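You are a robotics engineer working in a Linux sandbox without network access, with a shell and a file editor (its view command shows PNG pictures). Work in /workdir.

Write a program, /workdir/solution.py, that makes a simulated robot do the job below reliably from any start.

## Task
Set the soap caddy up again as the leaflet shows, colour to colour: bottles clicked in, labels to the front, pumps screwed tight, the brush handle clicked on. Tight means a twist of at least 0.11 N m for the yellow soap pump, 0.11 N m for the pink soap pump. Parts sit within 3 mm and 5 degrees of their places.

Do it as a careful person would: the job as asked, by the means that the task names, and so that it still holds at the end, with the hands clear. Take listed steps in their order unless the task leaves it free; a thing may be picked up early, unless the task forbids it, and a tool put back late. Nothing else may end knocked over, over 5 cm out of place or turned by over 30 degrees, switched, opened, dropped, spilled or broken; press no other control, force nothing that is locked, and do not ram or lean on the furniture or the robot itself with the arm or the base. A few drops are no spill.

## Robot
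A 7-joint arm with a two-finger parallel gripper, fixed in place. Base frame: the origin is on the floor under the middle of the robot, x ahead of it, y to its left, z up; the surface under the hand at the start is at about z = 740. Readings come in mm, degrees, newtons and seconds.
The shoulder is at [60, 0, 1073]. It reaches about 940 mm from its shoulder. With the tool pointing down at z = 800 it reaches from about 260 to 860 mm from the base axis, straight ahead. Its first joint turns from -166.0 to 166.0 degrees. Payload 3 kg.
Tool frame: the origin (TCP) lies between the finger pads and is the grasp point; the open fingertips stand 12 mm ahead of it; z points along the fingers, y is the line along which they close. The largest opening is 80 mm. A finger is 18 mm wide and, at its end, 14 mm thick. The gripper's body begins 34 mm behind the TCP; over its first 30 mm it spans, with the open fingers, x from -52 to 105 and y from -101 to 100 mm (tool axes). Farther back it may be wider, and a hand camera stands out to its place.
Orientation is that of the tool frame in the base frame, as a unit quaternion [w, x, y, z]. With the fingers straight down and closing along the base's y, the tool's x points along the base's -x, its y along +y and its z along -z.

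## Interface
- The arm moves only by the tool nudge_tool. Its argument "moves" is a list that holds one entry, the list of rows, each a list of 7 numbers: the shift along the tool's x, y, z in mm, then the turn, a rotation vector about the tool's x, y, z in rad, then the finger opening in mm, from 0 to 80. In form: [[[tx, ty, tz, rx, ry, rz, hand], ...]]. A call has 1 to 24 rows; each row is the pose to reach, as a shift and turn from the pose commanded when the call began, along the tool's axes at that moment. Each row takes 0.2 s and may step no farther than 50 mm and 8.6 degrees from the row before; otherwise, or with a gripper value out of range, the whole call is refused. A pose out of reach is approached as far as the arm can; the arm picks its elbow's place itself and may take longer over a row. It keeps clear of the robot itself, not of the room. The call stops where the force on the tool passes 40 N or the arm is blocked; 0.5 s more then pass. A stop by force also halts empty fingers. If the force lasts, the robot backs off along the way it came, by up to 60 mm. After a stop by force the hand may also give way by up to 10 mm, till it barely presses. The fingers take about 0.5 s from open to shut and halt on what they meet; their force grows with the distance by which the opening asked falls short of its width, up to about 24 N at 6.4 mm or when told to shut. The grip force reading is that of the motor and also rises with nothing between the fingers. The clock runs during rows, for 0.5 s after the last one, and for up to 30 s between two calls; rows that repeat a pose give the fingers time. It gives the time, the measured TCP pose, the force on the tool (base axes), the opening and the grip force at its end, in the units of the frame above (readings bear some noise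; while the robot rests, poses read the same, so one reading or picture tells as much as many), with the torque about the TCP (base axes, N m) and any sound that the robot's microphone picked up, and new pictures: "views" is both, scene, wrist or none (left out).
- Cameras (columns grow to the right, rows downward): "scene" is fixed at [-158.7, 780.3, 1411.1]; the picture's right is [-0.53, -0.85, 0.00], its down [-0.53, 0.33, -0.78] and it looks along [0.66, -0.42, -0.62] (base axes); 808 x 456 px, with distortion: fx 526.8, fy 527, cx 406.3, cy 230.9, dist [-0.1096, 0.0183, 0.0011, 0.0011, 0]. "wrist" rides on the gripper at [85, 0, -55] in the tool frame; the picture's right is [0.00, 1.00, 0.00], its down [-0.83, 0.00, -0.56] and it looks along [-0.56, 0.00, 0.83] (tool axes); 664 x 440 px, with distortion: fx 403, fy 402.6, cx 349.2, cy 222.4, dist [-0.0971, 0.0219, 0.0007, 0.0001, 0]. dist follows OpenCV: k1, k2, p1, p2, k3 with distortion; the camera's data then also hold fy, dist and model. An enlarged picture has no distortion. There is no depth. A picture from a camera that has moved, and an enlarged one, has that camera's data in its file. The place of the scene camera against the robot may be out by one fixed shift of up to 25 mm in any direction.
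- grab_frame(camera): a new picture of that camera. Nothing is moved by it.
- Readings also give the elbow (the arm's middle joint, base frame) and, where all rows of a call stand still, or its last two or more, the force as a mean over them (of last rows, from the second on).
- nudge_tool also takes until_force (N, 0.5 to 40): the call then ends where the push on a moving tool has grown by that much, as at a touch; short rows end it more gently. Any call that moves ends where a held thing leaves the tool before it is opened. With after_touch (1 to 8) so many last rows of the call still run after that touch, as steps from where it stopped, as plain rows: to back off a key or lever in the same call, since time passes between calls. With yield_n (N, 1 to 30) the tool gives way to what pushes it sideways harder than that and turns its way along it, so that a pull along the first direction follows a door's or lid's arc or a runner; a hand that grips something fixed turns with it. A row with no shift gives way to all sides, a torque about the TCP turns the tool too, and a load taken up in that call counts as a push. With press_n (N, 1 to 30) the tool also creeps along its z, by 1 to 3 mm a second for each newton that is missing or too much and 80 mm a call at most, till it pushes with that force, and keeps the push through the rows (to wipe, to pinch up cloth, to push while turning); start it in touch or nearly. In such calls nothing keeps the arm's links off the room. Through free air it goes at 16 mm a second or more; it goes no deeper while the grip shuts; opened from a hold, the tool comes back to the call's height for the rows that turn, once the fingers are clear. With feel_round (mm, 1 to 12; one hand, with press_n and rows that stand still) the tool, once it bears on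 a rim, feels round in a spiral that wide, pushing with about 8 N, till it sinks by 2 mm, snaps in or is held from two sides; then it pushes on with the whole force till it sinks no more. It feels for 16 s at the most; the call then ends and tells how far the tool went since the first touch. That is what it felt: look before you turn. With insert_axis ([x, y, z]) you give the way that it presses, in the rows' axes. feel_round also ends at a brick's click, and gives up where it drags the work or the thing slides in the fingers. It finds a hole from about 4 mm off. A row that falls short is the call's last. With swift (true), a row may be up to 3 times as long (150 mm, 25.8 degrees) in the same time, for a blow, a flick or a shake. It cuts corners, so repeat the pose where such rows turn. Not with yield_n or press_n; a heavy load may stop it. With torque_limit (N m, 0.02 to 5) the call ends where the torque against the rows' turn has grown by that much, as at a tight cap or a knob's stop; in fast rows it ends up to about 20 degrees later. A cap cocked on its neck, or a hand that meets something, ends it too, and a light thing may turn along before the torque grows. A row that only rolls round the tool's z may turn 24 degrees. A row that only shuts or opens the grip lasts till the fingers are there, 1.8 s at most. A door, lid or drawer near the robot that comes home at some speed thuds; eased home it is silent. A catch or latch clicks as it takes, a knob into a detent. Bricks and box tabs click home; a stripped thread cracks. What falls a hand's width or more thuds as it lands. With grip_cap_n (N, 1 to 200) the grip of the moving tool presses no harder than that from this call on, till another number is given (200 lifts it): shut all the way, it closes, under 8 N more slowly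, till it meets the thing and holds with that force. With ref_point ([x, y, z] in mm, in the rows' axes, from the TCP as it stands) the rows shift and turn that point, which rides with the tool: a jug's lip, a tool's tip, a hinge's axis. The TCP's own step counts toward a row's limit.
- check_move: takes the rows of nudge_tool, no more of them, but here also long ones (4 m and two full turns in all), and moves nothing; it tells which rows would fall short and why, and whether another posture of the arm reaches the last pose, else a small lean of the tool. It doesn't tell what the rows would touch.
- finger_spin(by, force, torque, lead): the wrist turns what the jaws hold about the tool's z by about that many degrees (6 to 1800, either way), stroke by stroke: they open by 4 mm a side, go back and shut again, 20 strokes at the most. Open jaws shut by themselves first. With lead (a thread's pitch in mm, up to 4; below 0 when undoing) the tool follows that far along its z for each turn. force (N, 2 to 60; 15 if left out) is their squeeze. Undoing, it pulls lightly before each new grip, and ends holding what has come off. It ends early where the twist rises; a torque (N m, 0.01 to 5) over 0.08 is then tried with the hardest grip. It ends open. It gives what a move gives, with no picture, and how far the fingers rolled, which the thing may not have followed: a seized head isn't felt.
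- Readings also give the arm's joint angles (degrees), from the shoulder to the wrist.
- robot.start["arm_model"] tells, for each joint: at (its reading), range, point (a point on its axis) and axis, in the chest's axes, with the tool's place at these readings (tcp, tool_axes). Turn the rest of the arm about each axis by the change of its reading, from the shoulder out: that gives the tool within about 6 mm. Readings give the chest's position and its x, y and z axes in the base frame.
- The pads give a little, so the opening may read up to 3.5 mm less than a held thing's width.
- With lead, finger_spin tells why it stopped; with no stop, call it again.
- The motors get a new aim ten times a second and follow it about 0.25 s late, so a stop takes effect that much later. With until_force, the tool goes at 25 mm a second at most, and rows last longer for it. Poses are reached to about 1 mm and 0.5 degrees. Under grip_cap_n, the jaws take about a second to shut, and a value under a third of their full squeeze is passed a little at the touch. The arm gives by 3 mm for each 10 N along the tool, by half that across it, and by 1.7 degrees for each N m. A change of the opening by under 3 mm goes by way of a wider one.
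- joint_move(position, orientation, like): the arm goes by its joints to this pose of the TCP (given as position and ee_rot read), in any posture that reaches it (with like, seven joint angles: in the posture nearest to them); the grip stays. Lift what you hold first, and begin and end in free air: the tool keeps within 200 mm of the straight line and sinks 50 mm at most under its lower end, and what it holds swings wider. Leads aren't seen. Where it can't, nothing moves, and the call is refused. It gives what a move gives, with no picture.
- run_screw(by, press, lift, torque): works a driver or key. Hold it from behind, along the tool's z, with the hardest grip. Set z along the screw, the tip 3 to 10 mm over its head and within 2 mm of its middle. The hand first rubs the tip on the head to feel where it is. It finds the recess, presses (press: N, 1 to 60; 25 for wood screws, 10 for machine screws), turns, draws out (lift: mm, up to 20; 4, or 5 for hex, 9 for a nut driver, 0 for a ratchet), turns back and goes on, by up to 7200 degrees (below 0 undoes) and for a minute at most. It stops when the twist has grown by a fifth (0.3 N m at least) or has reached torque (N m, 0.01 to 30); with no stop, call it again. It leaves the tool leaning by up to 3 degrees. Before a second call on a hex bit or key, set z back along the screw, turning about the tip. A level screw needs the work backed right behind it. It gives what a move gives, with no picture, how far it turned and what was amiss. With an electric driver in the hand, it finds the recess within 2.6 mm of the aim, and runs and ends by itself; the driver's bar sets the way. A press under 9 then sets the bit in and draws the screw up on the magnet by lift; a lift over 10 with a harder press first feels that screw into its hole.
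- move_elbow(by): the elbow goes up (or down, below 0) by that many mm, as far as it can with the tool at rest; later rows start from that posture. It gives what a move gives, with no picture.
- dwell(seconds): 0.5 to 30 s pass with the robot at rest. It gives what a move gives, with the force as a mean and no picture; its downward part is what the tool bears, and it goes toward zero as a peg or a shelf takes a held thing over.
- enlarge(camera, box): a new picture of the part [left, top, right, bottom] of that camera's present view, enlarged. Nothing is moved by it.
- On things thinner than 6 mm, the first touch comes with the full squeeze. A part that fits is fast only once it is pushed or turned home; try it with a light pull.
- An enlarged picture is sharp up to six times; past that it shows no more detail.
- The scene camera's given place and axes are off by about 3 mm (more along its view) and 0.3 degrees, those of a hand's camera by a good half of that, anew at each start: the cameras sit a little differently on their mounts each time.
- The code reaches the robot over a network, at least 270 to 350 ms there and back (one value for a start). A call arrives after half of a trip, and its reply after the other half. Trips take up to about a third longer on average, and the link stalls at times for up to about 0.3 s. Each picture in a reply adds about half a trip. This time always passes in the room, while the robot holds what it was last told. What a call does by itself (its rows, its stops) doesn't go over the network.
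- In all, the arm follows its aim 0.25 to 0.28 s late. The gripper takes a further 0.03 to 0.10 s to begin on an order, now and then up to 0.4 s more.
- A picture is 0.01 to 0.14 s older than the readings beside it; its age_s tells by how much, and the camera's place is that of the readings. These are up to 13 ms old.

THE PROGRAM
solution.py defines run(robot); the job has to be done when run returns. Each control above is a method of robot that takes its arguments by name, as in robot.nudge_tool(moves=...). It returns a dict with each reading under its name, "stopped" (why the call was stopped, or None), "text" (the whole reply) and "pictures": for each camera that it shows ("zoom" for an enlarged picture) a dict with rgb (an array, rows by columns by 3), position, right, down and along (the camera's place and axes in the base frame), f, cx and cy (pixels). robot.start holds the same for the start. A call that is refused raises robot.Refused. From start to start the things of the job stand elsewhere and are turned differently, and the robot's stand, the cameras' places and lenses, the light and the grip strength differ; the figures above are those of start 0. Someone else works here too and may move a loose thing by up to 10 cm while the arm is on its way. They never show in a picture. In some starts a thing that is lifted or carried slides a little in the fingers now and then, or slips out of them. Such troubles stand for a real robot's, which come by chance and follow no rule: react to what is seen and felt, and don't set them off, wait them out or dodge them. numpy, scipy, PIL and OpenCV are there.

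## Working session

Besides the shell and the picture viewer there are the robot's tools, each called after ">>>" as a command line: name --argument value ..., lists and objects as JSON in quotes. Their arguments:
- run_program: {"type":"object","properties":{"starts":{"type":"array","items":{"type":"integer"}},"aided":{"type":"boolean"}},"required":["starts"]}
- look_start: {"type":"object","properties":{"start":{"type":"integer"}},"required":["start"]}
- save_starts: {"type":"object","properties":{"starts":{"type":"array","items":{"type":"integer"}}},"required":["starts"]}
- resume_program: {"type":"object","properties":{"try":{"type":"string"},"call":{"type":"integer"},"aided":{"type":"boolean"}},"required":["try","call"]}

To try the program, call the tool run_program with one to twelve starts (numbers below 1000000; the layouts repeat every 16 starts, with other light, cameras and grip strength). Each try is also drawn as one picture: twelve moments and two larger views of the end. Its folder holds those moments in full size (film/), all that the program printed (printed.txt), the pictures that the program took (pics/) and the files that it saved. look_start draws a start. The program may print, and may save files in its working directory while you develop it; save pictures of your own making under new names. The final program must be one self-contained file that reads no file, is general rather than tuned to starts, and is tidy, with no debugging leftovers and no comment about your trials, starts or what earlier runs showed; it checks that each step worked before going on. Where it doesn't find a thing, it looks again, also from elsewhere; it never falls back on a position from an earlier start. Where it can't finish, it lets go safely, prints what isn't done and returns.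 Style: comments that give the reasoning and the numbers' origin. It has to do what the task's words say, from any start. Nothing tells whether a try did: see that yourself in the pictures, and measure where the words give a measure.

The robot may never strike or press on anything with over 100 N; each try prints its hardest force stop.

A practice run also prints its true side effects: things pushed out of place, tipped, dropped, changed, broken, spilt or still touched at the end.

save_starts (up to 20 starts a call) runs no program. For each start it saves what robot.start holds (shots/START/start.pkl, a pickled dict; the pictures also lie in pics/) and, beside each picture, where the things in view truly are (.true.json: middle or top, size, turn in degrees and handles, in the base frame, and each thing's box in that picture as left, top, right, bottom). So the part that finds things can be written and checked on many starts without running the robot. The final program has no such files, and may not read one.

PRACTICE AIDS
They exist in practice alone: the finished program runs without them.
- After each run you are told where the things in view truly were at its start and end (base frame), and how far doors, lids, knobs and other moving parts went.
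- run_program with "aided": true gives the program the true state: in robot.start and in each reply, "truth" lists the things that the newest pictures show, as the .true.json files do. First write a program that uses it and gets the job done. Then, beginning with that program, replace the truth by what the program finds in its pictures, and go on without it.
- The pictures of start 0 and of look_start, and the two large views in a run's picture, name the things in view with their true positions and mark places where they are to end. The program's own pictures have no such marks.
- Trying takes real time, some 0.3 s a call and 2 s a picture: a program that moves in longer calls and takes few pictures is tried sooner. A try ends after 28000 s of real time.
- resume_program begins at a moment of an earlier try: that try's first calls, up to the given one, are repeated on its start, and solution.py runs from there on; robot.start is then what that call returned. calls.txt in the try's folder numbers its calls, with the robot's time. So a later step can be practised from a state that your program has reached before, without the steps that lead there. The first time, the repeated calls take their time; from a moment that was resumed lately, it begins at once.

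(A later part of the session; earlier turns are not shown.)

View /workdir/runs/056_start2033/film.png

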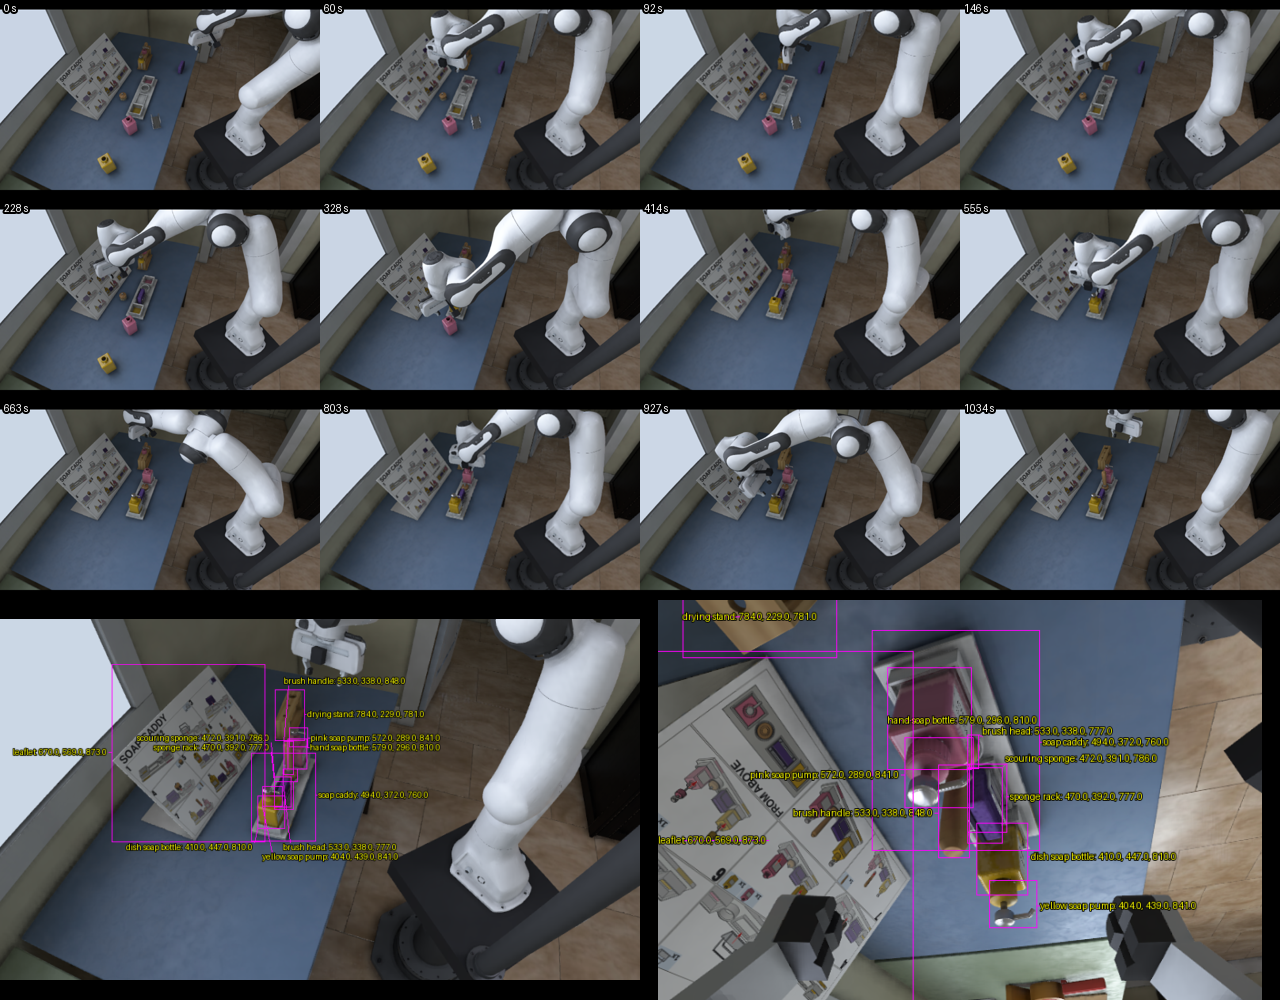

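View /workdir/runs/056_start2032/film.png

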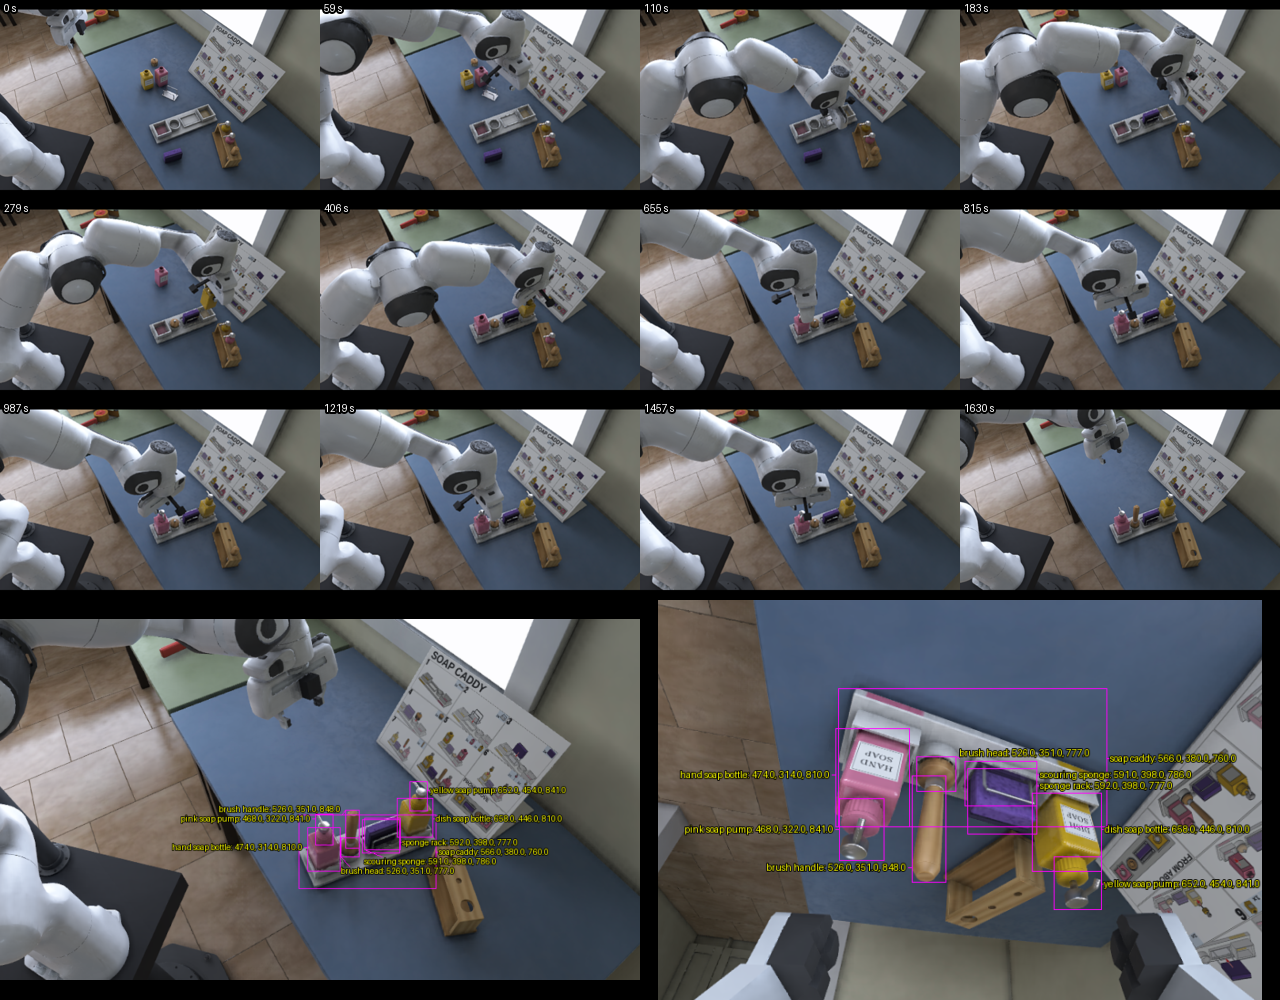

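```bash
cd /workdir; ls runs/056_start2033; head -c 1500 runs/056_start2033/calls.txt; echo; cat runs/056_start2033/printed.txt
```

```text
calls.txt
film
film.png
pics
printed.txt
solution.py
1 2.2 s check_move
2 4.5 s nudge_tool
3 6.4 s nudge_tool
4 6.8 s grab_frame
5 7.3 s check_move
6 9.6 s nudge_tool
7 10.7 s nudge_tool
8 11.0 s grab_frame
9 11.6 s check_move
10 12.8 s nudge_tool
11 15.1 s nudge_tool
12 15.4 s grab_frame
13 16.1 s check_move
14 18.4 s nudge_tool
15 19.5 s nudge_tool
16 19.9 s grab_frame
17 20.5 s check_move
18 21.6 s nudge_tool
19 23.9 s nudge_tool
20 24.2 s grab_frame
21 40.0 s check_move
22 42.7 s nudge_tool
23 45.0 s nudge_tool
24 45.3 s grab_frame
25 46.0 s check_move
26 50.1 s nudge_tool
27 54.1 s nudge_tool
28 54.5 s grab_frame
29 55.2 s check_move
30 59.5 s nudge_tool
31 63.8 s nudge_tool
32 68.1 s nudge_tool
33 68.5 s grab_frame
34 69.1 s check_move
35 73.2 s nudge_tool
36 77.3 s nudge_tool
37 78.4 s nudge_tool
38 78.7 s grab_frame
39 81.0 s grab_frame
40 82.3 s check_move
41 83.4 s nudge_tool
42 86.1 s nudge_tool
43 86.5 s grab_frame
44 87.7 s check_move
45 91.7 s nudge_tool
46 95.7 s nudge_tool
47 96.7 s nudge_tool
48 97.1 s grab_frame
49 97.6 s grab_frame
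50 101.7 s nudge_tool
51 105.4 s nudge_tool
52 105.8 s grab_frame
53 108.4 s nudge_tool
54 109.4 s nudge_tool
55 111.3 s nudge_tool
56 113.0 s nudge_tool
57 113.3 s grab_frame
58 114.3 s check_move
59 115.7 s nudge_tool
60 118.3 s nudge_tool
61 119.7 s nudge_tool
62 120.1 s grab_frame
63 121.6 s nudge_tool
64 123.0 s nudge_tool
65 127.1 s nudge_tool
66 128.4 s nudge_tool
67 130.2 s nudge_tool
68 130.5 s grab_frame
69 131.2 s check_move
70 132.9 s nudge_tool
71 134.6 s nudge_tool
72
pink bottle clicked in place: the thing slipped out of the fingers
The caddy is set up.
```

>>> run_program --starts '[2036,2037,2038,2039,2040,2041,2042,2043,2044,2045,2046,2047]'

```text
start 2036: the program ran to its end; ended at 1163 s after 581 calls; force stops 0; side effects: none; picture: runs/057_start2036/film.png
truly, at the start (base frame, mm): soap caddy middle [452.0, 476.0, 760.0], turned -97.0 degrees; sponge rack middle [192.0, 563.0, 763.0], turned 74.0 degrees; scouring sponge middle [608.0, 196.0, 768.0], turned 24.0 degrees; brush head middle [157.0, 685.0, 763.0], turned -61.0 degrees; dish soap bottle middle [302.0, 837.0, 796.0], turned 83.0 degrees; yellow soap pump middle [620.0, 340.0, 811.0], turned -13.0 degrees; hand soap bottle middle [389.0, 736.0, 796.0], turned -150.0 degrees; pink soap pump middle [673.0, 328.0, 811.0], turned -13.0 degrees; brush handle middle [729.0, 326.0, 806.0], turned -13.0 degrees; drying stand middle [676.0, 338.0, 781.0], turned -13.0 degrees
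truly, at the end (base frame, mm): soap caddy middle [452.0, 476.0, 760.0], turned -96.0 degrees; sponge rack middle [456.0, 507.0, 777.0], turned -96.0 degrees; scouring sponge middle [457.0, 506.0, 786.0], turned -97.0 degrees; brush head middle [447.0, 427.0, 777.0], turned -96.0 degrees; dish soap bottle middle [465.0, 588.0, 810.0], turned -97.0 degrees; yellow soap pump middle [455.0, 590.0, 841.0], turned -99.0 degrees; hand soap bottle middle [440.0, 363.0, 810.0], turned -96.0 degrees; pink soap pump middle [430.0, 365.0, 841.0], turned -98.0 degrees; brush handle middle [447.0, 427.0, 848.0], turned 8.0 degrees
rack in place: the rack is not where it was
rack in place: the thing slipped out of the fingers
yellow bottle clicked in place: the thing slipped out of the fingers
The caddy is set up.

start 2037: the program ran to its end; ended at 1288 s after 636 calls; force stops 0; side effects: none; picture: runs/057_start2037/film.png
truly, at the start (base frame, mm): soap caddy middle [379.0, 319.0, 760.0], turned -152.0 degrees; sponge rack middle [133.0, 377.0, 763.0], turned -42.0 degrees; scouring sponge middle [567.0, -29.0, 768.0], turned 3.0 degrees; brush head middle [259.0, 424.0, 763.0], turned -50.0 degrees; dish soap bottle middle [168.0, 455.0, 796.0], turned -84.0 degrees; yellow soap pump middle [539.0, 186.0, 811.0], turned -31.0 degrees; hand soap bottle middle [341.0, 538.0, 796.0], turned -96.0 degrees; pink soap pump middle [586.0, 158.0, 811.0], turned -31.0 degrees; brush handle middle [639.0, 138.0, 806.0], turned -31.0 degrees; leaflet middle [652.0, 538.0, 873.0], turned -46.0 degrees; drying stand middle [592.0, 166.0, 781.0], turned -31.0 degrees
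truly, at the end (base frame, mm): soap caddy middle [378.0, 318.0, 760.0], turned -153.0 degrees; sponge rack middle [406.0, 332.0, 777.0], turned 28.0 degrees; scouring sponge middle [407.0, 332.0, 786.0], turned -153.0 degrees; brush head middle [335.0, 294.0, 777.0], turned -31.0 degrees; dish soap bottle middle [479.0, 370.0, 810.0], turned -154.0 degrees; yellow soap pump middle [474.0, 379.0, 841.0], turned -153.0 degrees; hand soap bottle middle [278.0, 265.0, 810.0], turned -154.0 degrees; pink soap pump middle [274.0, 275.0, 841.0], turned -156.0 degrees; brush handle middle [335.0, 294.0, 848.0], turned 0.0 degrees; leaflet middle [652.0, 538.0, 873.0], turned -46.0 degrees; drying stand middle [592.0, 166.0, 781.0], turned -31.0 degrees
rack in place: moved: yellow bottle
yellow pump facing the front: the spout is -4 degrees off
The caddy is set up.

start 2038: the program ran to its end; ended at 1045 s after 544 calls; force stops 0; side effects: none; picture: runs/057_start2038/film.png
truly, at the start (base frame, mm): soap caddy middle [560.0, 293.0, 760.0], turned 60.0 degrees; sponge rack middle [449.0, 567.0, 763.0], turned 118.0 degrees; scouring sponge middle [631.0, 57.0, 768.0], turned 130.0 degrees; brush head middle [404.0, 352.0, 763.0], turned 95.0 degrees; yellow soap pump middle [683.0, 103.0, 811.0], turned -34.0 degrees; hand soap bottle middle [327.0, 536.0, 796.0], turned -10.0 degrees; pink soap pump middle [728.0, 73.0, 811.0], turned -34.0 degrees; brush handle middle [779.0, 50.0, 806.0], turned -34.0 degrees; drying stand middle [734.0, 81.0, 781.0], turned -34.0 degrees
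truly, at the end (base frame, mm): soap caddy middle [560.0, 293.0, 760.0], turned 60.0 degrees; sponge rack middle [546.0, 266.0, 777.0], turned 60.0 degrees; scouring sponge middle [548.0, 266.0, 786.0], turned 60.0 degrees; brush head middle [587.0, 336.0, 777.0], turned 75.0 degrees; dish soap bottle middle [504.0, 195.0, 810.0], turned 62.0 degrees; yellow soap pump middle [513.0, 191.0, 841.0], turned 63.0 degrees; hand soap bottle middle [617.0, 391.0, 810.0], turned 61.0 degrees; pink soap pump middle [626.0, 386.0, 841.0], turned 62.0 degrees; brush handle middle [587.0, 336.0, 848.0], turned 148.0 degrees; drying stand middle [733.0, 81.0, 781.0], turned -34.0 degrees
brush handle clicked in place: the thing slipped out of the fingers
brush handle clicked in place: there is no way yet to take the brush handle to its place
The caddy is set up.

start 2039: the program ran to its end; ended at 1065 s after 534 calls; force stops 0; side effects: none; picture: runs/057_start2039/film.png
truly, at the start (base frame, mm): soap caddy middle [531.0, 301.0, 760.0], turned -26.0 degrees; sponge rack middle [501.0, 105.0, 763.0], turned -28.0 degrees; scouring sponge middle [846.0, 161.0, 768.0], turned -171.0 degrees; brush head middle [364.0, 602.0, 763.0], turned 0.0 degrees; dish soap bottle middle [286.0, 427.0, 796.0], turned -6.0 degrees; yellow soap pump middle [573.0, 134.0, 772.0], turned 84.0 degrees; hand soap bottle middle [401.0, 480.0, 796.0], turned 79.0 degrees; pink soap pump middle [733.0, 19.0, 811.0], turned -26.0 degrees; brush handle middle [787.0, 5.0, 806.0], turned -26.0 degrees; drying stand middle [737.0, 29.0, 781.0], turned -26.0 degrees
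truly, at the end (base frame, mm): soap caddy middle [531.0, 301.0, 760.0], turned -26.0 degrees; sponge rack middle [502.0, 314.0, 777.0], turned -26.0 degrees; scouring sponge middle [502.0, 314.0, 786.0], turned -26.0 degrees; brush head middle [576.0, 279.0, 777.0], turned -12.0 degrees; dish soap bottle middle [429.0, 351.0, 810.0], turned -26.0 degrees; yellow soap pump middle [425.0, 341.0, 841.0], turned -24.0 degrees; hand soap bottle middle [632.0, 251.0, 810.0], turned -27.0 degrees; pink soap pump middle [628.0, 242.0, 841.0], turned -26.0 degrees; brush handle middle [576.0, 279.0, 848.0], turned 6.0 degrees; leaflet middle [711.0, 525.0, 873.0], turned -43.0 degrees
The caddy is set up.

start 2040: the program ran to its end; ended at 972 s after 496 calls; force stops 0; side effects: none; picture: runs/057_start2040/film.png
truly, at the start (base frame, mm): soap caddy middle [536.0, 285.0, 760.0], turned -42.0 degrees; sponge rack middle [431.0, 622.0, 763.0], turned -3.0 degrees; scouring sponge middle [325.0, 257.0, 768.0], turned -95.0 degrees; brush head middle [590.0, 389.0, 763.0], turned 98.0 degrees; dish soap bottle middle [215.0, 566.0, 796.0], turned 164.0 degrees; yellow soap pump middle [762.0, 212.0, 811.0], turned -71.0 degrees; hand soap bottle middle [272.0, 412.0, 796.0], turned -113.0 degrees; pink soap pump middle [780.0, 160.0, 811.0], turned -71.0 degrees; brush handle middle [808.0, 112.0, 806.0], turned -71.0 degrees; drying stand middle [790.0, 164.0, 781.0], turned -71.0 degrees
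truly, at the end (base frame, mm): soap caddy middle [536.0, 285.0, 760.0], turned -42.0 degrees; sponge rack middle [514.0, 306.0, 777.0], turned -42.0 degrees; scouring sponge middle [514.0, 305.0, 786.0], turned -42.0 degrees; brush head middle [574.0, 252.0, 777.0], turned 56.0 degrees; dish soap bottle middle [453.0, 361.0, 810.0], turned -44.0 degrees; yellow soap pump middle [446.0, 354.0, 841.0], turned -42.0 degrees; hand soap bottle middle [620.0, 209.0, 810.0], turned -44.0 degrees; pink soap pump middle [613.0, 202.0, 841.0], turned -43.0 degrees; brush handle middle [574.0, 252.0, 848.0], turned -61.0 degrees; drying stand middle [790.0, 164.0, 781.0], turned -71.0 degrees; leaflet middle [805.0, 451.0, 873.0], turned -49.0 degrees
yellow bottle clicked in place: the thing slipped out of the fingers
The caddy is set up.

start 2041: the program ran to its end; ended at 936 s after 457 calls; force stops 0; side effects: none; picture: runs/057_start2041/film.png
truly, at the start (base frame, mm): soap caddy middle [607.0, 467.0, 760.0], turned -35.0 degrees; sponge rack middle [367.0, 482.0, 763.0], turned 149.0 degrees; scouring sponge middle [541.0, 241.0, 768.0], turned 29.0 degrees; brush head middle [322.0, 582.0, 763.0], turned 85.0 degrees; dish soap bottle middle [368.0, 718.0, 796.0], turned 61.0 degrees; yellow soap pump middle [788.0, 266.0, 811.0], turned -26.0 degrees; hand soap bottle middle [403.0, 629.0, 796.0], turned -111.0 degrees; pink soap pump middle [837.0, 242.0, 811.0], turned -26.0 degrees; brush handle middle [891.0, 227.0, 806.0], turned -26.0 degrees
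truly, at the end (base frame, mm): soap caddy middle [606.0, 467.0, 760.0], turned -35.0 degrees; sponge rack middle [582.0, 485.0, 777.0], turned 145.0 degrees; scouring sponge middle [582.0, 485.0, 786.0], turned -35.0 degrees; brush head middle [648.0, 439.0, 777.0], turned -5.0 degrees; dish soap bottle middle [514.0, 532.0, 810.0], turned -37.0 degrees; yellow soap pump middle [508.0, 524.0, 841.0], turned -35.0 degrees; hand soap bottle middle [699.0, 402.0, 810.0], turned -37.0 degrees; pink soap pump middle [693.0, 394.0, 841.0], turned -39.0 degrees; brush handle middle [648.0, 439.0, 848.0], turned -14.0 degrees; leaflet middle [728.0, 705.0, 873.0], turned -58.0 degrees
The caddy is set up.

start 2042: the program ran to its end; ended at 1600 s after 781 calls; force stops 0; side effects: none; picture: runs/057_start2042/film.png
truly, at the start (base frame, mm): soap caddy middle [539.0, 383.0, 760.0], turned -160.0 degrees; sponge rack middle [237.0, 569.0, 763.0], turned -121.0 degrees; scouring sponge middle [475.0, 140.0, 768.0], turned -40.0 degrees; brush head middle [279.0, 351.0, 763.0], turned -29.0 degrees; dish soap bottle middle [264.0, 755.0, 796.0], turned -64.0 degrees; yellow soap pump middle [618.0, 202.0, 811.0], turned -71.0 degrees; hand soap bottle middle [378.0, 500.0, 796.0], turned -179.0 degrees; pink soap pump middle [635.0, 150.0, 811.0], turned -71.0 degrees; brush handle middle [662.0, 101.0, 806.0], turned -71.0 degrees; drying stand middle [645.0, 153.0, 781.0], turned -71.0 degrees
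truly, at the end (base frame, mm): soap caddy middle [539.0, 383.0, 760.0], turned -160.0 degrees; sponge rack middle [568.0, 394.0, 777.0], turned -160.0 degrees; scouring sponge middle [568.0, 393.0, 786.0], turned -160.0 degrees; brush head middle [490.0, 365.0, 777.0], turned -48.0 degrees; dish soap bottle middle [645.0, 422.0, 810.0], turned -161.0 degrees; yellow soap pump middle [641.0, 432.0, 841.0], turned -159.0 degrees; hand soap bottle middle [433.0, 343.0, 810.0], turned -160.0 degrees; pink soap pump middle [430.0, 353.0, 841.0], turned -161.0 degrees; brush handle middle [490.0, 365.0, 848.0], turned -40.0 degrees; leaflet middle [671.0, 656.0, 873.0], turned -44.0 degrees; drying stand middle [645.0, 153.0, 781.0], turned -71.0 degrees
yellow pump facing the front: the spout is -3 degrees off
pink pump facing the front: the spout is -4 degrees off
The caddy is set up.

start 2043: the program ran to its end; ended at 977 s after 480 calls; force stops 0; side effects: none; picture: runs/057_start2043/film.png
truly, at the start (base frame, mm): soap caddy middle [606.0, 410.0, 760.0], turned -37.0 degrees; sponge rack middle [209.0, 587.0, 763.0], turned 171.0 degrees; scouring sponge middle [599.0, 253.0, 768.0], turned -52.0 degrees; brush head middle [397.0, 442.0, 763.0], turned 102.0 degrees; dish soap bottle middle [407.0, 780.0, 796.0], turned 77.0 degrees; yellow soap pump middle [728.0, 148.0, 811.0], turned -57.0 degrees; hand soap bottle middle [507.0, 622.0, 796.0], turned 96.0 degrees; pink soap pump middle [758.0, 102.0, 811.0], turned -57.0 degrees; brush handle middle [796.0, 62.0, 806.0], turned -57.0 degrees
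truly, at the end (base frame, mm): soap caddy middle [606.0, 410.0, 760.0], turned -37.0 degrees; sponge rack middle [582.0, 429.0, 777.0], turned 143.0 degrees; scouring sponge middle [582.0, 429.0, 786.0], turned -37.0 degrees; brush head middle [646.0, 381.0, 777.0], turned 82.0 degrees; dish soap bottle middle [516.0, 478.0, 810.0], turned -38.0 degrees; yellow soap pump middle [510.0, 470.0, 841.0], turned -38.0 degrees; hand soap bottle middle [697.0, 342.0, 810.0], turned -37.0 degrees; pink soap pump middle [690.0, 334.0, 841.0], turned -39.0 degrees; brush handle middle [646.0, 381.0, 848.0], turned -22.0 degrees; leaflet middle [816.0, 575.0, 873.0], turned -36.0 degrees
The caddy is set up.

start 2044: the program ran to its end; ended at 1317 s after 654 calls; force stops 0; side effects: none; picture: runs/057_start2044/film.png
truly, at the start (base frame, mm): soap caddy middle [556.0, 387.0, 760.0], turned -87.0 degrees; sponge rack middle [288.0, 603.0, 763.0], turned 130.0 degrees; scouring sponge middle [459.0, 211.0, 768.0], turned -76.0 degrees; brush head middle [235.0, 478.0, 763.0], turned 141.0 degrees; dish soap bottle middle [390.0, 778.0, 796.0], turned -171.0 degrees; yellow soap pump middle [729.0, 265.0, 811.0], turned -42.0 degrees; hand soap bottle middle [409.0, 541.0, 796.0], turned -51.0 degrees; pink soap pump middle [770.0, 228.0, 811.0], turned -42.0 degrees; brush handle middle [818.0, 199.0, 806.0], turned -42.0 degrees
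truly, at the end (base frame, mm): soap caddy middle [557.0, 387.0, 760.0], turned -87.0 degrees; sponge rack middle [555.0, 418.0, 777.0], turned 93.0 degrees; scouring sponge middle [555.0, 418.0, 786.0], turned -87.0 degrees; brush head middle [560.0, 338.0, 777.0], turned 111.0 degrees; dish soap bottle middle [550.0, 500.0, 810.0], turned -87.0 degrees; yellow soap pump middle [540.0, 499.0, 841.0], turned -84.0 degrees; hand soap bottle middle [563.0, 274.0, 810.0], turned -88.0 degrees; pink soap pump middle [553.0, 274.0, 841.0], turned -87.0 degrees; brush handle middle [560.0, 338.0, 848.0], turned 4.0 degrees; leaflet middle [687.0, 663.0, 873.0], turned -42.0 degrees
yellow pump facing the front: the spout is -3 degrees off
The caddy is set up.

start 2045: the program ran to its end; ended at 476 s after 215 calls; force stops 0; side effects: none; picture: runs/057_start2045/film.png
truly, at the start (base frame, mm): soap caddy middle [447.0, 355.0, 760.0], turned -139.0 degrees; sponge rack middle [59.0, 546.0, 763.0], turned 66.0 degrees; scouring sponge middle [429.0, 133.0, 768.0], turned -72.0 degrees; brush head middle [119.0, 439.0, 763.0], turned 91.0 degrees; dish soap bottle middle [390.0, 627.0, 796.0], turned -65.0 degrees; yellow soap pump middle [635.0, 320.0, 811.0], turned -72.0 degrees; hand soap bottle middle [438.0, 520.0, 796.0], turned 114.0 degrees; pink soap pump middle [653.0, 267.0, 811.0], turned -72.0 degrees; brush handle middle [680.0, 218.0, 806.0], turned -72.0 degrees
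truly, at the end (base frame, mm): soap caddy middle [447.0, 355.0, 760.0], turned -139.0 degrees; sponge rack middle [470.0, 376.0, 777.0], turned -138.0 degrees; scouring sponge middle [471.0, 376.0, 786.0], turned -139.0 degrees; brush head middle [408.0, 321.0, 777.0], turned 52.0 degrees; dish soap bottle middle [390.0, 627.0, 796.0], turned -65.0 degrees; yellow soap pump middle [635.0, 320.0, 811.0], turned -72.0 degrees; hand soap bottle middle [438.0, 520.0, 796.0], turned 114.0 degrees; pink soap pump middle [653.0, 267.0, 811.0], turned -72.0 degrees; brush handle middle [680.0, 218.0, 806.0], turned -72.0 degrees; drying stand middle [662.0, 271.0, 781.0], turned -72.0 degrees; leaflet middle [761.0, 516.0, 873.0], turned -45.0 degrees
rack in place: the rack is not where it was
brush head in place: there is no way yet to take the brush head to its place
brush head in place: there is no way yet to take the brush head to its place
brush head in place: there is no way yet to take the brush head to its place
brush head in place: there is no way yet to take the brush head to its place
brush head in place: there is no way yet to take the brush head to its place
brush head in place: there is no way yet to take the brush head to its place
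brush head in place: there is no way yet to take the brush head to its place
brush head in place: there is no way yet to take the brush head to its place
Not done: brush head in place, yellow bottle clicked in place, pink bottle clicked in place, yellow pump on its bottle, yellow pump tight, yellow pump facing the front, pink pump on its bottle, pink pump tight, pink pump facing the front, yellow bottle still clicked in, pink bottle still clicked in, brush handle clicked in place, the result checked

start 2046: the program ran to its end; ended at 941 s after 479 calls; force stops 0; side effects: none; picture: runs/057_start2046/film.png
truly, at the start (base frame, mm): soap caddy middle [563.0, 352.0, 760.0], turned -34.0 degrees; sponge rack middle [309.0, 403.0, 763.0], turned -153.0 degrees; scouring sponge middle [597.0, 21.0, 768.0], turned -51.0 degrees; brush head middle [449.0, 233.0, 763.0], turned 83.0 degrees; dish soap bottle middle [277.0, 533.0, 796.0], turned -128.0 degrees; yellow soap pump middle [778.0, 254.0, 811.0], turned -72.0 degrees; hand soap bottle middle [422.0, 587.0, 796.0], turned 119.0 degrees; pink soap pump middle [795.0, 201.0, 811.0], turned -72.0 degrees; brush handle middle [821.0, 152.0, 806.0], turned -72.0 degrees
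truly, at the end (base frame, mm): soap caddy middle [563.0, 352.0, 760.0], turned -34.0 degrees; sponge rack middle [538.0, 369.0, 777.0], turned 146.0 degrees; scouring sponge middle [539.0, 369.0, 786.0], turned -34.0 degrees; brush head middle [605.0, 325.0, 777.0], turned 94.0 degrees; dish soap bottle middle [470.0, 415.0, 810.0], turned -36.0 degrees; yellow soap pump middle [464.0, 407.0, 841.0], turned -36.0 degrees; hand soap bottle middle [657.0, 288.0, 810.0], turned -36.0 degrees; pink soap pump middle [651.0, 280.0, 841.0], turned -36.0 degrees; brush handle middle [605.0, 325.0, 848.0], turned -47.0 degrees; leaflet middle [666.0, 584.0, 873.0], turned -42.0 degrees
brush head in place: the brush head is not where it was
The caddy is set up.

start 2047: the program ran to its end; ended at 895 s after 458 calls; force stops 0; side effects: none; picture: runs/057_start2047/film.png
truly, at the start (base frame, mm): soap caddy middle [492.0, 341.0, 760.0], turned -39.0 degrees; sponge rack middle [213.0, 457.0, 763.0], turned -44.0 degrees; scouring sponge middle [608.0, 72.0, 768.0], turned -120.0 degrees; brush head middle [359.0, 263.0, 763.0], turned -164.0 degrees; dish soap bottle middle [313.0, 618.0, 796.0], turned -166.0 degrees; yellow soap pump middle [773.0, 288.0, 811.0], turned -39.0 degrees; hand soap bottle middle [327.0, 507.0, 796.0], turned -30.0 degrees; pink soap pump middle [815.0, 253.0, 811.0], turned -39.0 degrees; brush handle middle [864.0, 226.0, 806.0], turned -39.0 degrees; leaflet middle [612.0, 558.0, 873.0], turned -40.0 degrees
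truly, at the end (base frame, mm): soap caddy middle [491.0, 342.0, 760.0], turned -39.0 degrees; sponge rack middle [467.0, 361.0, 777.0], turned -39.0 degrees; scouring sponge middle [467.0, 361.0, 786.0], turned -39.0 degrees; brush head middle [531.0, 310.0, 777.0], turned -175.0 degrees; dish soap bottle middle [403.0, 412.0, 810.0], turned -40.0 degrees; yellow soap pump middle [397.0, 404.0, 841.0], turned -39.0 degrees; hand soap bottle middle [579.0, 271.0, 810.0], turned -41.0 degrees; pink soap pump middle [573.0, 263.0, 841.0], turned -40.0 degrees; brush handle middle [531.0, 310.0, 848.0], turned -38.0 degrees; leaflet middle [612.0, 558.0, 873.0], turned -40.0 degrees
The caddy is set up.
```

```bash
cd /workdir; sed -n 1,420p solution.py
```

```text
"""Sets the soap caddy up as its leaflet shows.

The leaflet's order: rack, sponge with its purple side to the front, brush head, the bottles clicked in on their
colours with the labels to the front, the pumps screwed tight with their spouts to the front, the brush handle.

Every thing has a model of its shape and colours. Colours find it in the pictures, and its edges then give its pose
to about half a millimetre. Grasps and ways are planned against the same models. Each step is checked by sight,
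sound or touch, and the robot always does the first step that isn't done, which also makes good what has slipped,
fallen or been moved.
"""
import collections
import functools
import heapq
import itertools
import re

import cv2
import numpy as np
from scipy.spatial import ConvexHull
from scipy.spatial.transform import Rotation

# ---------------------------------------------------------------------------
# Poses: 4 x 4 matrices, in mm and degrees
# ---------------------------------------------------------------------------

X, Y, Z = np.eye(3)
TABLE = 740.0


def shift(x=0.0, y=0.0, z=0.0):
    T = np.eye(4)
    T[:3, 3] = x, y, z
    return T


def turn(axis, degrees):
    return twisted(np.r_[0, 0, 0, unit(axis) * np.radians(degrees)])


def unit(v):
    v = np.asarray(v, float)
    return v / np.maximum(np.linalg.norm(v, axis=-1, keepdims=True), 1e-9)


def inverse(T):
    return np.linalg.inv(T)


def apply(T, points):
    return np.asarray(points, float) @ T[:3, :3].T + T[:3, 3]


def rotvec(T):
    return Rotation.from_matrix(T[..., :3, :3]).as_rotvec()


def twisted(twist):
    """The pose made of a shift and a rotation vector (rad); many at once if given in rows."""
    twist = np.asarray(twist, float)
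    rows = twist.reshape(-1, 6)
    T = np.tile(np.eye(4), (len(rows), 1, 1))
    T[:, :3, :3], T[:, :3, 3] = Rotation.from_rotvec(rows[:, 3:]).as_matrix(), rows[:, :3]
    return T.reshape(twist.shape[:-1] + (4, 4))


def gap(A, B):
    """How far two poses are apart: mm and degrees."""
    return np.linalg.norm(A[:3, 3] - B[:3, 3]), np.degrees(np.linalg.norm(rotvec(inverse(A) @ B)))


def twist_of(T):
    return np.concatenate([T[..., :3, 3], rotvec(T)], axis=-1)


def heading(v):
    return np.degrees(np.arctan2(v[1], v[0]))


def angle(u, v):
    return np.degrees(np.arccos(np.clip(unit(u) @ unit(v), -1, 1)))


def wrap(degrees):
    return (degrees + 180) % 360 - 180


def about(point, T):
    """The turn T, made about a point."""
    return shift(*point) @ T @ shift(*-np.asarray(point, float))


def swing(u, v):
    """The smallest turn that takes direction u into v."""
    axis = np.cross(u, v)
    if np.linalg.norm(axis) < 1e-9:
        axis = np.cross(u, [0.6, 0.64, 0.48])
    return turn(axis, angle(u, v))


# ---------------------------------------------------------------------------
# Shapes: unions of convex pieces, used both for seeing and for keeping clear
# ---------------------------------------------------------------------------

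def block(xs, ys, zs, rounding=0.0):
    corners = np.array(list(itertools.product(xs, ys, zs)), float)
    if not rounding:
        return corners
    outward = np.sign(corners - corners.mean(0))
    octant = unit([p for p in itertools.product(range(4), repeat=3) if sum(p) == 3])
    return np.vstack([c + rounding * s * (octant - 1) for c, s in zip(corners, outward)])


def lathe(*profile, sides=24, at=(0, 0)):
    """A round piece from (radius, height) pairs."""
    a = np.arange(sides) * 2 * np.pi / sides
    return np.vstack([np.c_[at[0] + r * np.cos(a), at[1] + r * np.sin(a), np.full(sides, z)] for r, z in profile])


def rod(a, b, radius):
    a, b = np.asarray(a, float), np.asarray(b, float)
    return apply(shift(*a) @ swing(Z, unit(b - a)), lathe((radius, 0), (radius, np.linalg.norm(b - a)), sides=12))


def wall(outline, section):
    """The mitred pieces of a closed wall; the section holds (outward offset, height) pairs."""
    outline = np.asarray(outline, float)
    along = unit(np.roll(outline, -1, 0) - outline)
    out = np.c_[along[:, 1], -along[:, 0]]
    before = np.roll(out, 1, 0)
    mitre = (out + before) / (1 + (out * before).sum(1, keepdims=True))
    ribs = [np.array([[*(p + d * m), z] for d, z in section]) for p, m in zip(outline, mitre)]
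    return [np.vstack([ribs[i - 1], ribs[i]]) for i in range(len(ribs))]


def oblong(x, half_x, half_y):
    return [(x - half_x, -half_y), (x + half_x, -half_y), (x + half_x, half_y), (x - half_x, half_y)]


class Solid:
    """A union of convex pieces, each given by its corner points and kept as the planes of its faces."""

    def __init__(self, pieces):
        self.hulls = [ConvexHull(corners) for corners in pieces]
        planes = [h.equations[np.unique(h.equations.round(3), axis=0, return_index=True)[1]] for h in self.hulls]
        self.planes = np.vstack(planes).astype(np.float32)
        self.first = np.cumsum([0] + [len(p) for p in planes[:-1]])
        self.corners = np.vstack(pieces)
        self.middle = (self.corners.min(0) + self.corners.max(0)) / 2
        self.radius = np.linalg.norm(self.corners - self.middle, axis=1).max()

    def heights(self, points):
        return points.astype(np.float32) @ self.planes[:, :3].T + self.planes[:, 3]

    def distance(self, points):
        """Signed distance of points (shape's frame) from the skin; somewhat too small off corners."""
        return np.concatenate([np.maximum.reduceat(self.heights(points[i:i + 4000]), self.first, axis=1).min(1)
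                               for i in range(0, len(points), 4000)] or [np.zeros(0)])

    def hides(self, points, eye, grow=-0.15):
        """Whether the shape, grown by so many mm, stands between each point and the eye."""
        hidden = np.zeros(len(points), bool)
        rays = unit(points - eye)
        near = np.linalg.norm(np.cross(rays, self.middle - eye), axis=1) < self.radius + grow + 1
        if near.any():
            a, b = self.heights(points[near]) - grow, self.heights(eye[None]) - grow
            with np.errstate(divide='ignore', invalid='ignore'):
                cut = a / (a - b)
            enter = np.maximum.reduceat(np.where(a > 0, np.where(b > 0, 2, cut), 0), self.first, axis=1)
            leave = np.minimum.reduceat(np.where((b > 0) & (a <= 0), cut, 1), self.first, axis=1)
            hidden[near] = (enter < leave).any(1)
        return hidden


class Shape(Solid):
    """A solid made of (corner points, colour) pairs, with points along its edges and over its skin."""

    def __init__(self, pieces, spacing=3.0):
        super().__init__([corners for corners, _ in pieces])
        self.colours = np.array([colour for _, colour in pieces])
        skin = np.vstack([self._skin(hull, spacing * 1.3, k) for k, hull in enumerate(self.hulls)])
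        skin = skin[self.distance(skin[:, :3] + 0.2 * skin[:, 3:6]) > 0]
        self.skin, self.skin_normal, self.skin_colour = skin[:, :3], skin[:, 3:6], self.colours[skin[:, 6].astype(int)]
        edges = np.vstack([self._edges(hull, spacing, k) for k, hull in enumerate(self.hulls)])
        p, n0, n1 = edges[:, :3], edges[:, 6:9], edges[:, 9:12]

        def in_other(points, depth=0.0):
            inside = np.maximum.reduceat(self.heights(points), self.first, axis=1) < -depth
            inside[np.arange(len(points)), edges[:, 13].astype(int)] = False
            return inside.any(1)

        # Where another piece buries the edge, or carries one of its faces on, there is no edge to see.
        keep = ~in_other(p, 0.1)
        for n, other in ((n0, n1), (n1, n0)):
            past = p + 0.3 * unit(other - n * (n * other).sum(1)[:, None])
            keep &= ~in_other(past - 0.1 * n) | in_other(past + 0.1 * n)
        edges = edges[keep]
        self.edge, self.edge_along, self.edge_n0, self.edge_n1 = (edges[:, i:i + 3] for i in (0, 3, 6, 9))
        self.edge_length = edges[:, 12]
        self.edge_sharp = (self.edge_n0 * self.edge_n1).sum(1) < np.cos(np.radians(52))
        self.cloud = np.vstack([self.skin, self.edge[self.edge_sharp]])

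    @staticmethod
    def _edges(hull, spacing, k):
        rows = []
        normals = hull.equations[:, :3]
        for i, (face, neighbours) in enumerate(zip(hull.simplices, hull.neighbors)):
            for corner, j in enumerate(neighbours):
                if j > i and normals[i] @ normals[j] < 0.9995:
                    a, b = hull.points[face[corner - 1]], hull.points[face[corner - 2]]
                    length = np.linalg.norm(b - a)
                    n = max(1, round(length / spacing))
                    rest = np.r_[(b - a) / length, normals[i], normals[j], length / n, k]
                    rows.append(np.c_[a + (np.arange(n)[:, None] + 0.5) / n * (b - a), np.tile(rest, (n, 1))])
        return np.vstack(rows)

    @staticmethod
    def _skin(hull, spacing, k):
        """Evenly scattered points (an additive low-discrepancy sequence) with their normals."""
        a, b, c = hull.points[hull.simplices].transpose(1, 0, 2)
        area = np.cumsum(np.linalg.norm(np.cross(b - a, c - a), axis=1) / 2)
        n = max(12, int(area[-1] / spacing ** 2))
        face = np.searchsorted(area, (np.arange(n) + 0.5) / n * area[-1])
        u, v = (np.arange(n)[:, None] * [0.754878, 0.569840] % 1).T[:, :, None]
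        u = np.sqrt(u)
        return np.c_[a[face] + u * (b - a)[face] + u * v * (c - b)[face], hull.equations[face, :3], np.full(n, k)]

    def outline(self, eye):
        """The edge points seen from the eye: their indices, and which of them are on a silhouette."""
        to_eye = unit(eye - self.edge)
        f0, f1 = (self.edge_n0 * to_eye).sum(1), (self.edge_n1 * to_eye).sum(1)
        rim = (f0 > 0) != (f1 > 0)
        seen = np.flatnonzero(rim | (self.edge_sharp & (f0 > 0)))
        seen = seen[~self.hides(self.edge[seen] + 0.4 * to_eye[seen], eye)]
        return seen, rim[seen]


# ---------------------------------------------------------------------------
# The things, as measured in pictures. Each has its origin in the middle of its
# foot and z up; its front (colour strips, label, spout, purple side) is at -y.
# ---------------------------------------------------------------------------

GREY, WOOD, BRISTLE, YELLOW, PINK, PURPLE, DARK, BLUE, UNKNOWN = range(9)
FLOOR = 14.0                                   # the caddy's floor, on which all parts stand
SOCKET = {YELLOW: -113.0, PINK: 113.0}         # places along the caddy
TRAY, CUP = -31.0, 50.0
RACK_PLATE = 4.0
SHELF = 82.0                                   # the drying stand's top, on which the collars rest
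STAND_HOLES = (-55.0, 0.0, 55.0)
LEVELS = TABLE + np.array([0, FLOOR, FLOOR + RACK_PLATE])
COLLAR_LOOSE, COLLAR_TIGHT = 106.0, 98.0       # a pump's collar over its bottle's foot
STUD_SEAT = 36.0                               # the handle's foot over the brush head's


def painted(colour, *pieces):
    return [(piece, colour) for piece in pieces]


def caddy_pieces():
    def rim(outline, thickness, top, chamfer):
        return wall(outline, [(0, FLOOR - 1), (thickness, FLOOR - 1), (thickness, top), (chamfer, top),
                              (0, top - chamfer)])

    pieces = painted(GREY, block((-155, 155), (-50, 50), (2, FLOOR), 1.8), *rim(oblong(TRAY, 39, 23), 5, 22, 2),
                     *rim(lathe((22.2, 0), at=(CUP, 0))[:, :2], 4, 34, 2))
    for colour, x in SOCKET.items():
        pieces += painted(GREY, *rim(oblong(x, 28, 28), 6, 40, 3.3))
        pieces += painted(colour, block((x - 22, x + 22), (-22, 22), (FLOOR - 1, FLOOR + 0.3)),
                          block((x - 30, x + 30), (-50.3, -49), (4, 12)))
    return pieces


def stand_pieces():
    return painted(WOOD, block((-85, 85), (-35, 35), (0, 7.5), 1.5), block((-85, 85), (-25, 25), (74.3, SHELF)),
                   block((-85, -77.2), (-25, 25), (7, 75)), block((77.2, 85), (-25, 25), (7, 75)))


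def leaflet_pieces():
    return painted(GREY, apply(shift(y=-95) @ turn(X, -29.5), block((-211, 211), (0, 3), (0, 304))),
                   block((-211, 211), (-95, 95), (0, 3)))


def rack_wires():
    """The ends of its four legs and two bars, and of its plate's edges."""
    wires, edges = [], []
    for side in (-1, 1):
        wires.append([(-28.2, side * 20, 42.3), (28.2, side * 20, 42.3)])
        for end in (-1, 1):
            knee = (end * 30, side * 17, 34.6)
            wires += [[(end * 30, side * 17, 3), knee], [knee, (end * 28.2, side * 20, 42.3)]]
        edges += [[(-38, side * 21.8, 2), (38, side * 21.8, 2)], [(side * 38, -21.8, 2), (side * 38, 21.8, 2)]]
    return np.array(wires + edges)


def rack_pieces():
    return painted(GREY, block((-38, 38), (-21.8, 21.8), (0, 3.6), 1), *(rod(a, b, 1.9) for a, b in rack_wires()[:10]))


def sponge_pieces():
    return [(block((-37, 37), (-13.5, 6.6), (0, 56), 3.5), PURPLE), (block((-37, 37), (6.6, 13.7), (0, 56), 2.4), DARK)]


def head_pieces():
    return [(lathe((20.7, 0), (17.4, 20)), BRISTLE), (lathe((21, 20), (21, 30.4), (8, 36), sides=32), WOOD),
            (lathe((4.5, 35), (4.5, 45.5), (3, 47), sides=16), GREY)]


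def bottle_pieces(colour):
    return painted(colour, block((-27, 27), (-27, 27), (0, 93.4), 5), lathe((15, 93), (12.3, 99)),
                   lathe((12.3, 94), (12.3, 112))) + [(block((-22, 22), (-27.3, -26), (36, 76)), GREY)]


def pump_pieces(colour):
    """The origin is at the collar's lower rim."""
    return [(lathe((17, 0), (17, 17.9), (13.5, 20.8), sides=32), colour)] + painted(
        GREY, lathe((4, 20), (4, 36), sides=16), lathe((11.4, 35), (11.4, 46), (6.9, 47.8)),
        rod((0, -8, 42.6), (0, -29.3, 42.6), 2.6), rod((0, -29.3, 42.6), (0, -35.1, 36.1), 2.6),
        lathe((2.9, -70), (2.9, 1), sides=12))


def handle_pieces():
    return [(lathe((9.7, 0), (9.7, 13.5)), GREY),
            (lathe((10.1, 13.5), (11.5, 50), (12.6, 100), (12.2, 108.6), (7.8, 116)), WOOD)]


# ---------------------------------------------------------------------------
# The arm and its hand
# ---------------------------------------------------------------------------

DOWN = turn(Y, 180)                            # the tool pointing straight down
OPEN = 80.0


class Trouble(Exception):
    """A step didn't go as expected; the robot frees its hand, looks again and retries."""


def tool_pose(position, yaw, tilt=(0.0, 0.0)):
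    """Any pose of the tool, as a turn about the upright and then a tilt from straight down (rad)."""
    return shift(*position) @ turn(Z, yaw) @ twisted([0, 0, 0, *tilt, 0]) @ DOWN


def yaw_and_tilt(T):
    lean = swing(Z, -T[:3, 2])
    yaw = heading((inverse(lean) @ T @ DOWN)[:3, 0])
    return yaw, apply(turn(Z, -yaw), rotvec(lean))[:2]


def between(A, B, parts, turning=0.0):
    """Poses on the way from A to B. With equal tilts the tool only turns about the upright, so that what it
    holds stays level; of the turns that lead there it makes the one nearest to so many degrees."""
    (yaw, tilt), (end_yaw, end_tilt) = yaw_and_tilt(A), yaw_and_tilt(B)
    by = turning + wrap(end_yaw - yaw - turning)
    return [tool_pose(A[:3, 3] + s * (B - A)[:3, 3], yaw + s * by, tilt + s * (end_tilt - tilt)) for s in parts]


def effort(A, B, mm, degrees, turning=0.0):
    """How many steps of so many mm and degrees the way from A to B takes."""
    (yaw, tilt), (end_yaw, end_tilt) = yaw_and_tilt(A), yaw_and_tilt(B)
    turned = np.hypot(turning + wrap(end_yaw - yaw - turning), np.degrees(np.linalg.norm(end_tilt - tilt)))
    return max(gap(A, B)[0] / mm, turned / degrees, 1e-6)


def sampled(A, B, turning):
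    n = int(np.ceil(effort(A, B, 20, 8, turning)))
    return between(A, B, np.arange(1, n + 1) / n, turning)


@functools.lru_cache(maxsize=None)
def fingers(opening):
    pieces = []
    for side in (-1, 1):
        inner = side * opening / 2
        pad = block((-9, 9), (inner, inner + side * 15), (-6, 12))
        root = block((-10.5, 10.5), (inner + side * 2, inner + side * 27), (-36, -22))
        pieces += [pad, np.vstack([pad[pad[:, 2] < 0], root])]
    return Solid(pieces)


@functools.lru_cache(maxsize=None)
def hand(opening):
    """In the tool frame: the fingers, the body, the box on its one side, the camera and its bracket on
    the other, and the wrist's last link."""
    body = np.vstack([block((-24, 24), (-102, 102), (-34, -35)), block((-32, 32), (-104, 104), (-55, -102))])
    return Solid([hull.points for hull in fingers(opening).hulls] + [
        body, block((-52, -28), (-18, 18), (-86, -44)), block((70, 112), (-22, 22), (-88, -46)),
        block((28, 95), (-15, 15), (-104, -72)), lathe((48, -100), (62, -130), (62, -215), sides=12)])


class Kinematics:
    """The arm's joints as the robot describes them, for many postures at once."""

    def __init__(self, start):
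        model, chest = start['arm_model'], np.eye(4)
        chest[:3, :3], chest[:3, 3] = np.transpose(start['chest axes']), start['chest position']
        self.points, self.axes = apply(chest, model['point']), unit(np.array(model['axis']) @ chest[:3, :3].T)
        self.at, self.limits = np.array(model['at']), np.array(model['range']).T
        self.tool = reading_pose(start)
        self.shoulder = self.points[1]

    def forward(self, q):
        """The tool's poses, and a point on and the direction of each joint's axis."""
        T, points, axes = np.tile(np.eye(4), (len(q), 1, 1)), [], []
        for point, axis, by in zip(self.points, self.axes, np.radians(q - self.at).T[:, :, None, None]):
            points.append(T[:, :3, :3] @ point + T[:, :3, 3])
            axes.append(T[:, :3, :3] @ axis)
            K = np.zeros((4, 4))
            K[:3, :3] = np.cross(np.eye(3), axis)
            K[:3, 3] = -K[:3, :3] @ point
            T = T + T @ (np.sin(by) * K + (1 - np.cos(by)) * (K @ K))
        return T @ self.tool, np.stack(points, 1), np.stack(axes, 1)

    def solve(self, poses, q=None, rounds=25):
        """Postures for the poses, elbow up unless begun from q, and the degrees that each has to spare
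        to a joint's end or to the stretched elbow; negative where the pose isn't reached."""
        poses = np.asarray(poses)
        if q is None:
            q = np.tile([0.0, 20, 0, 100, 0, 60, 0], (len(poses), 1))
            q[:, 0] = heading((poses[:, :3, 3] - 150 * poses[:, :3, 2] - self.shoulder).T)
            middle = self.limits[:, 6].mean()
            R = poses[:, :3, :3] @ DOWN[:3, :3]
```

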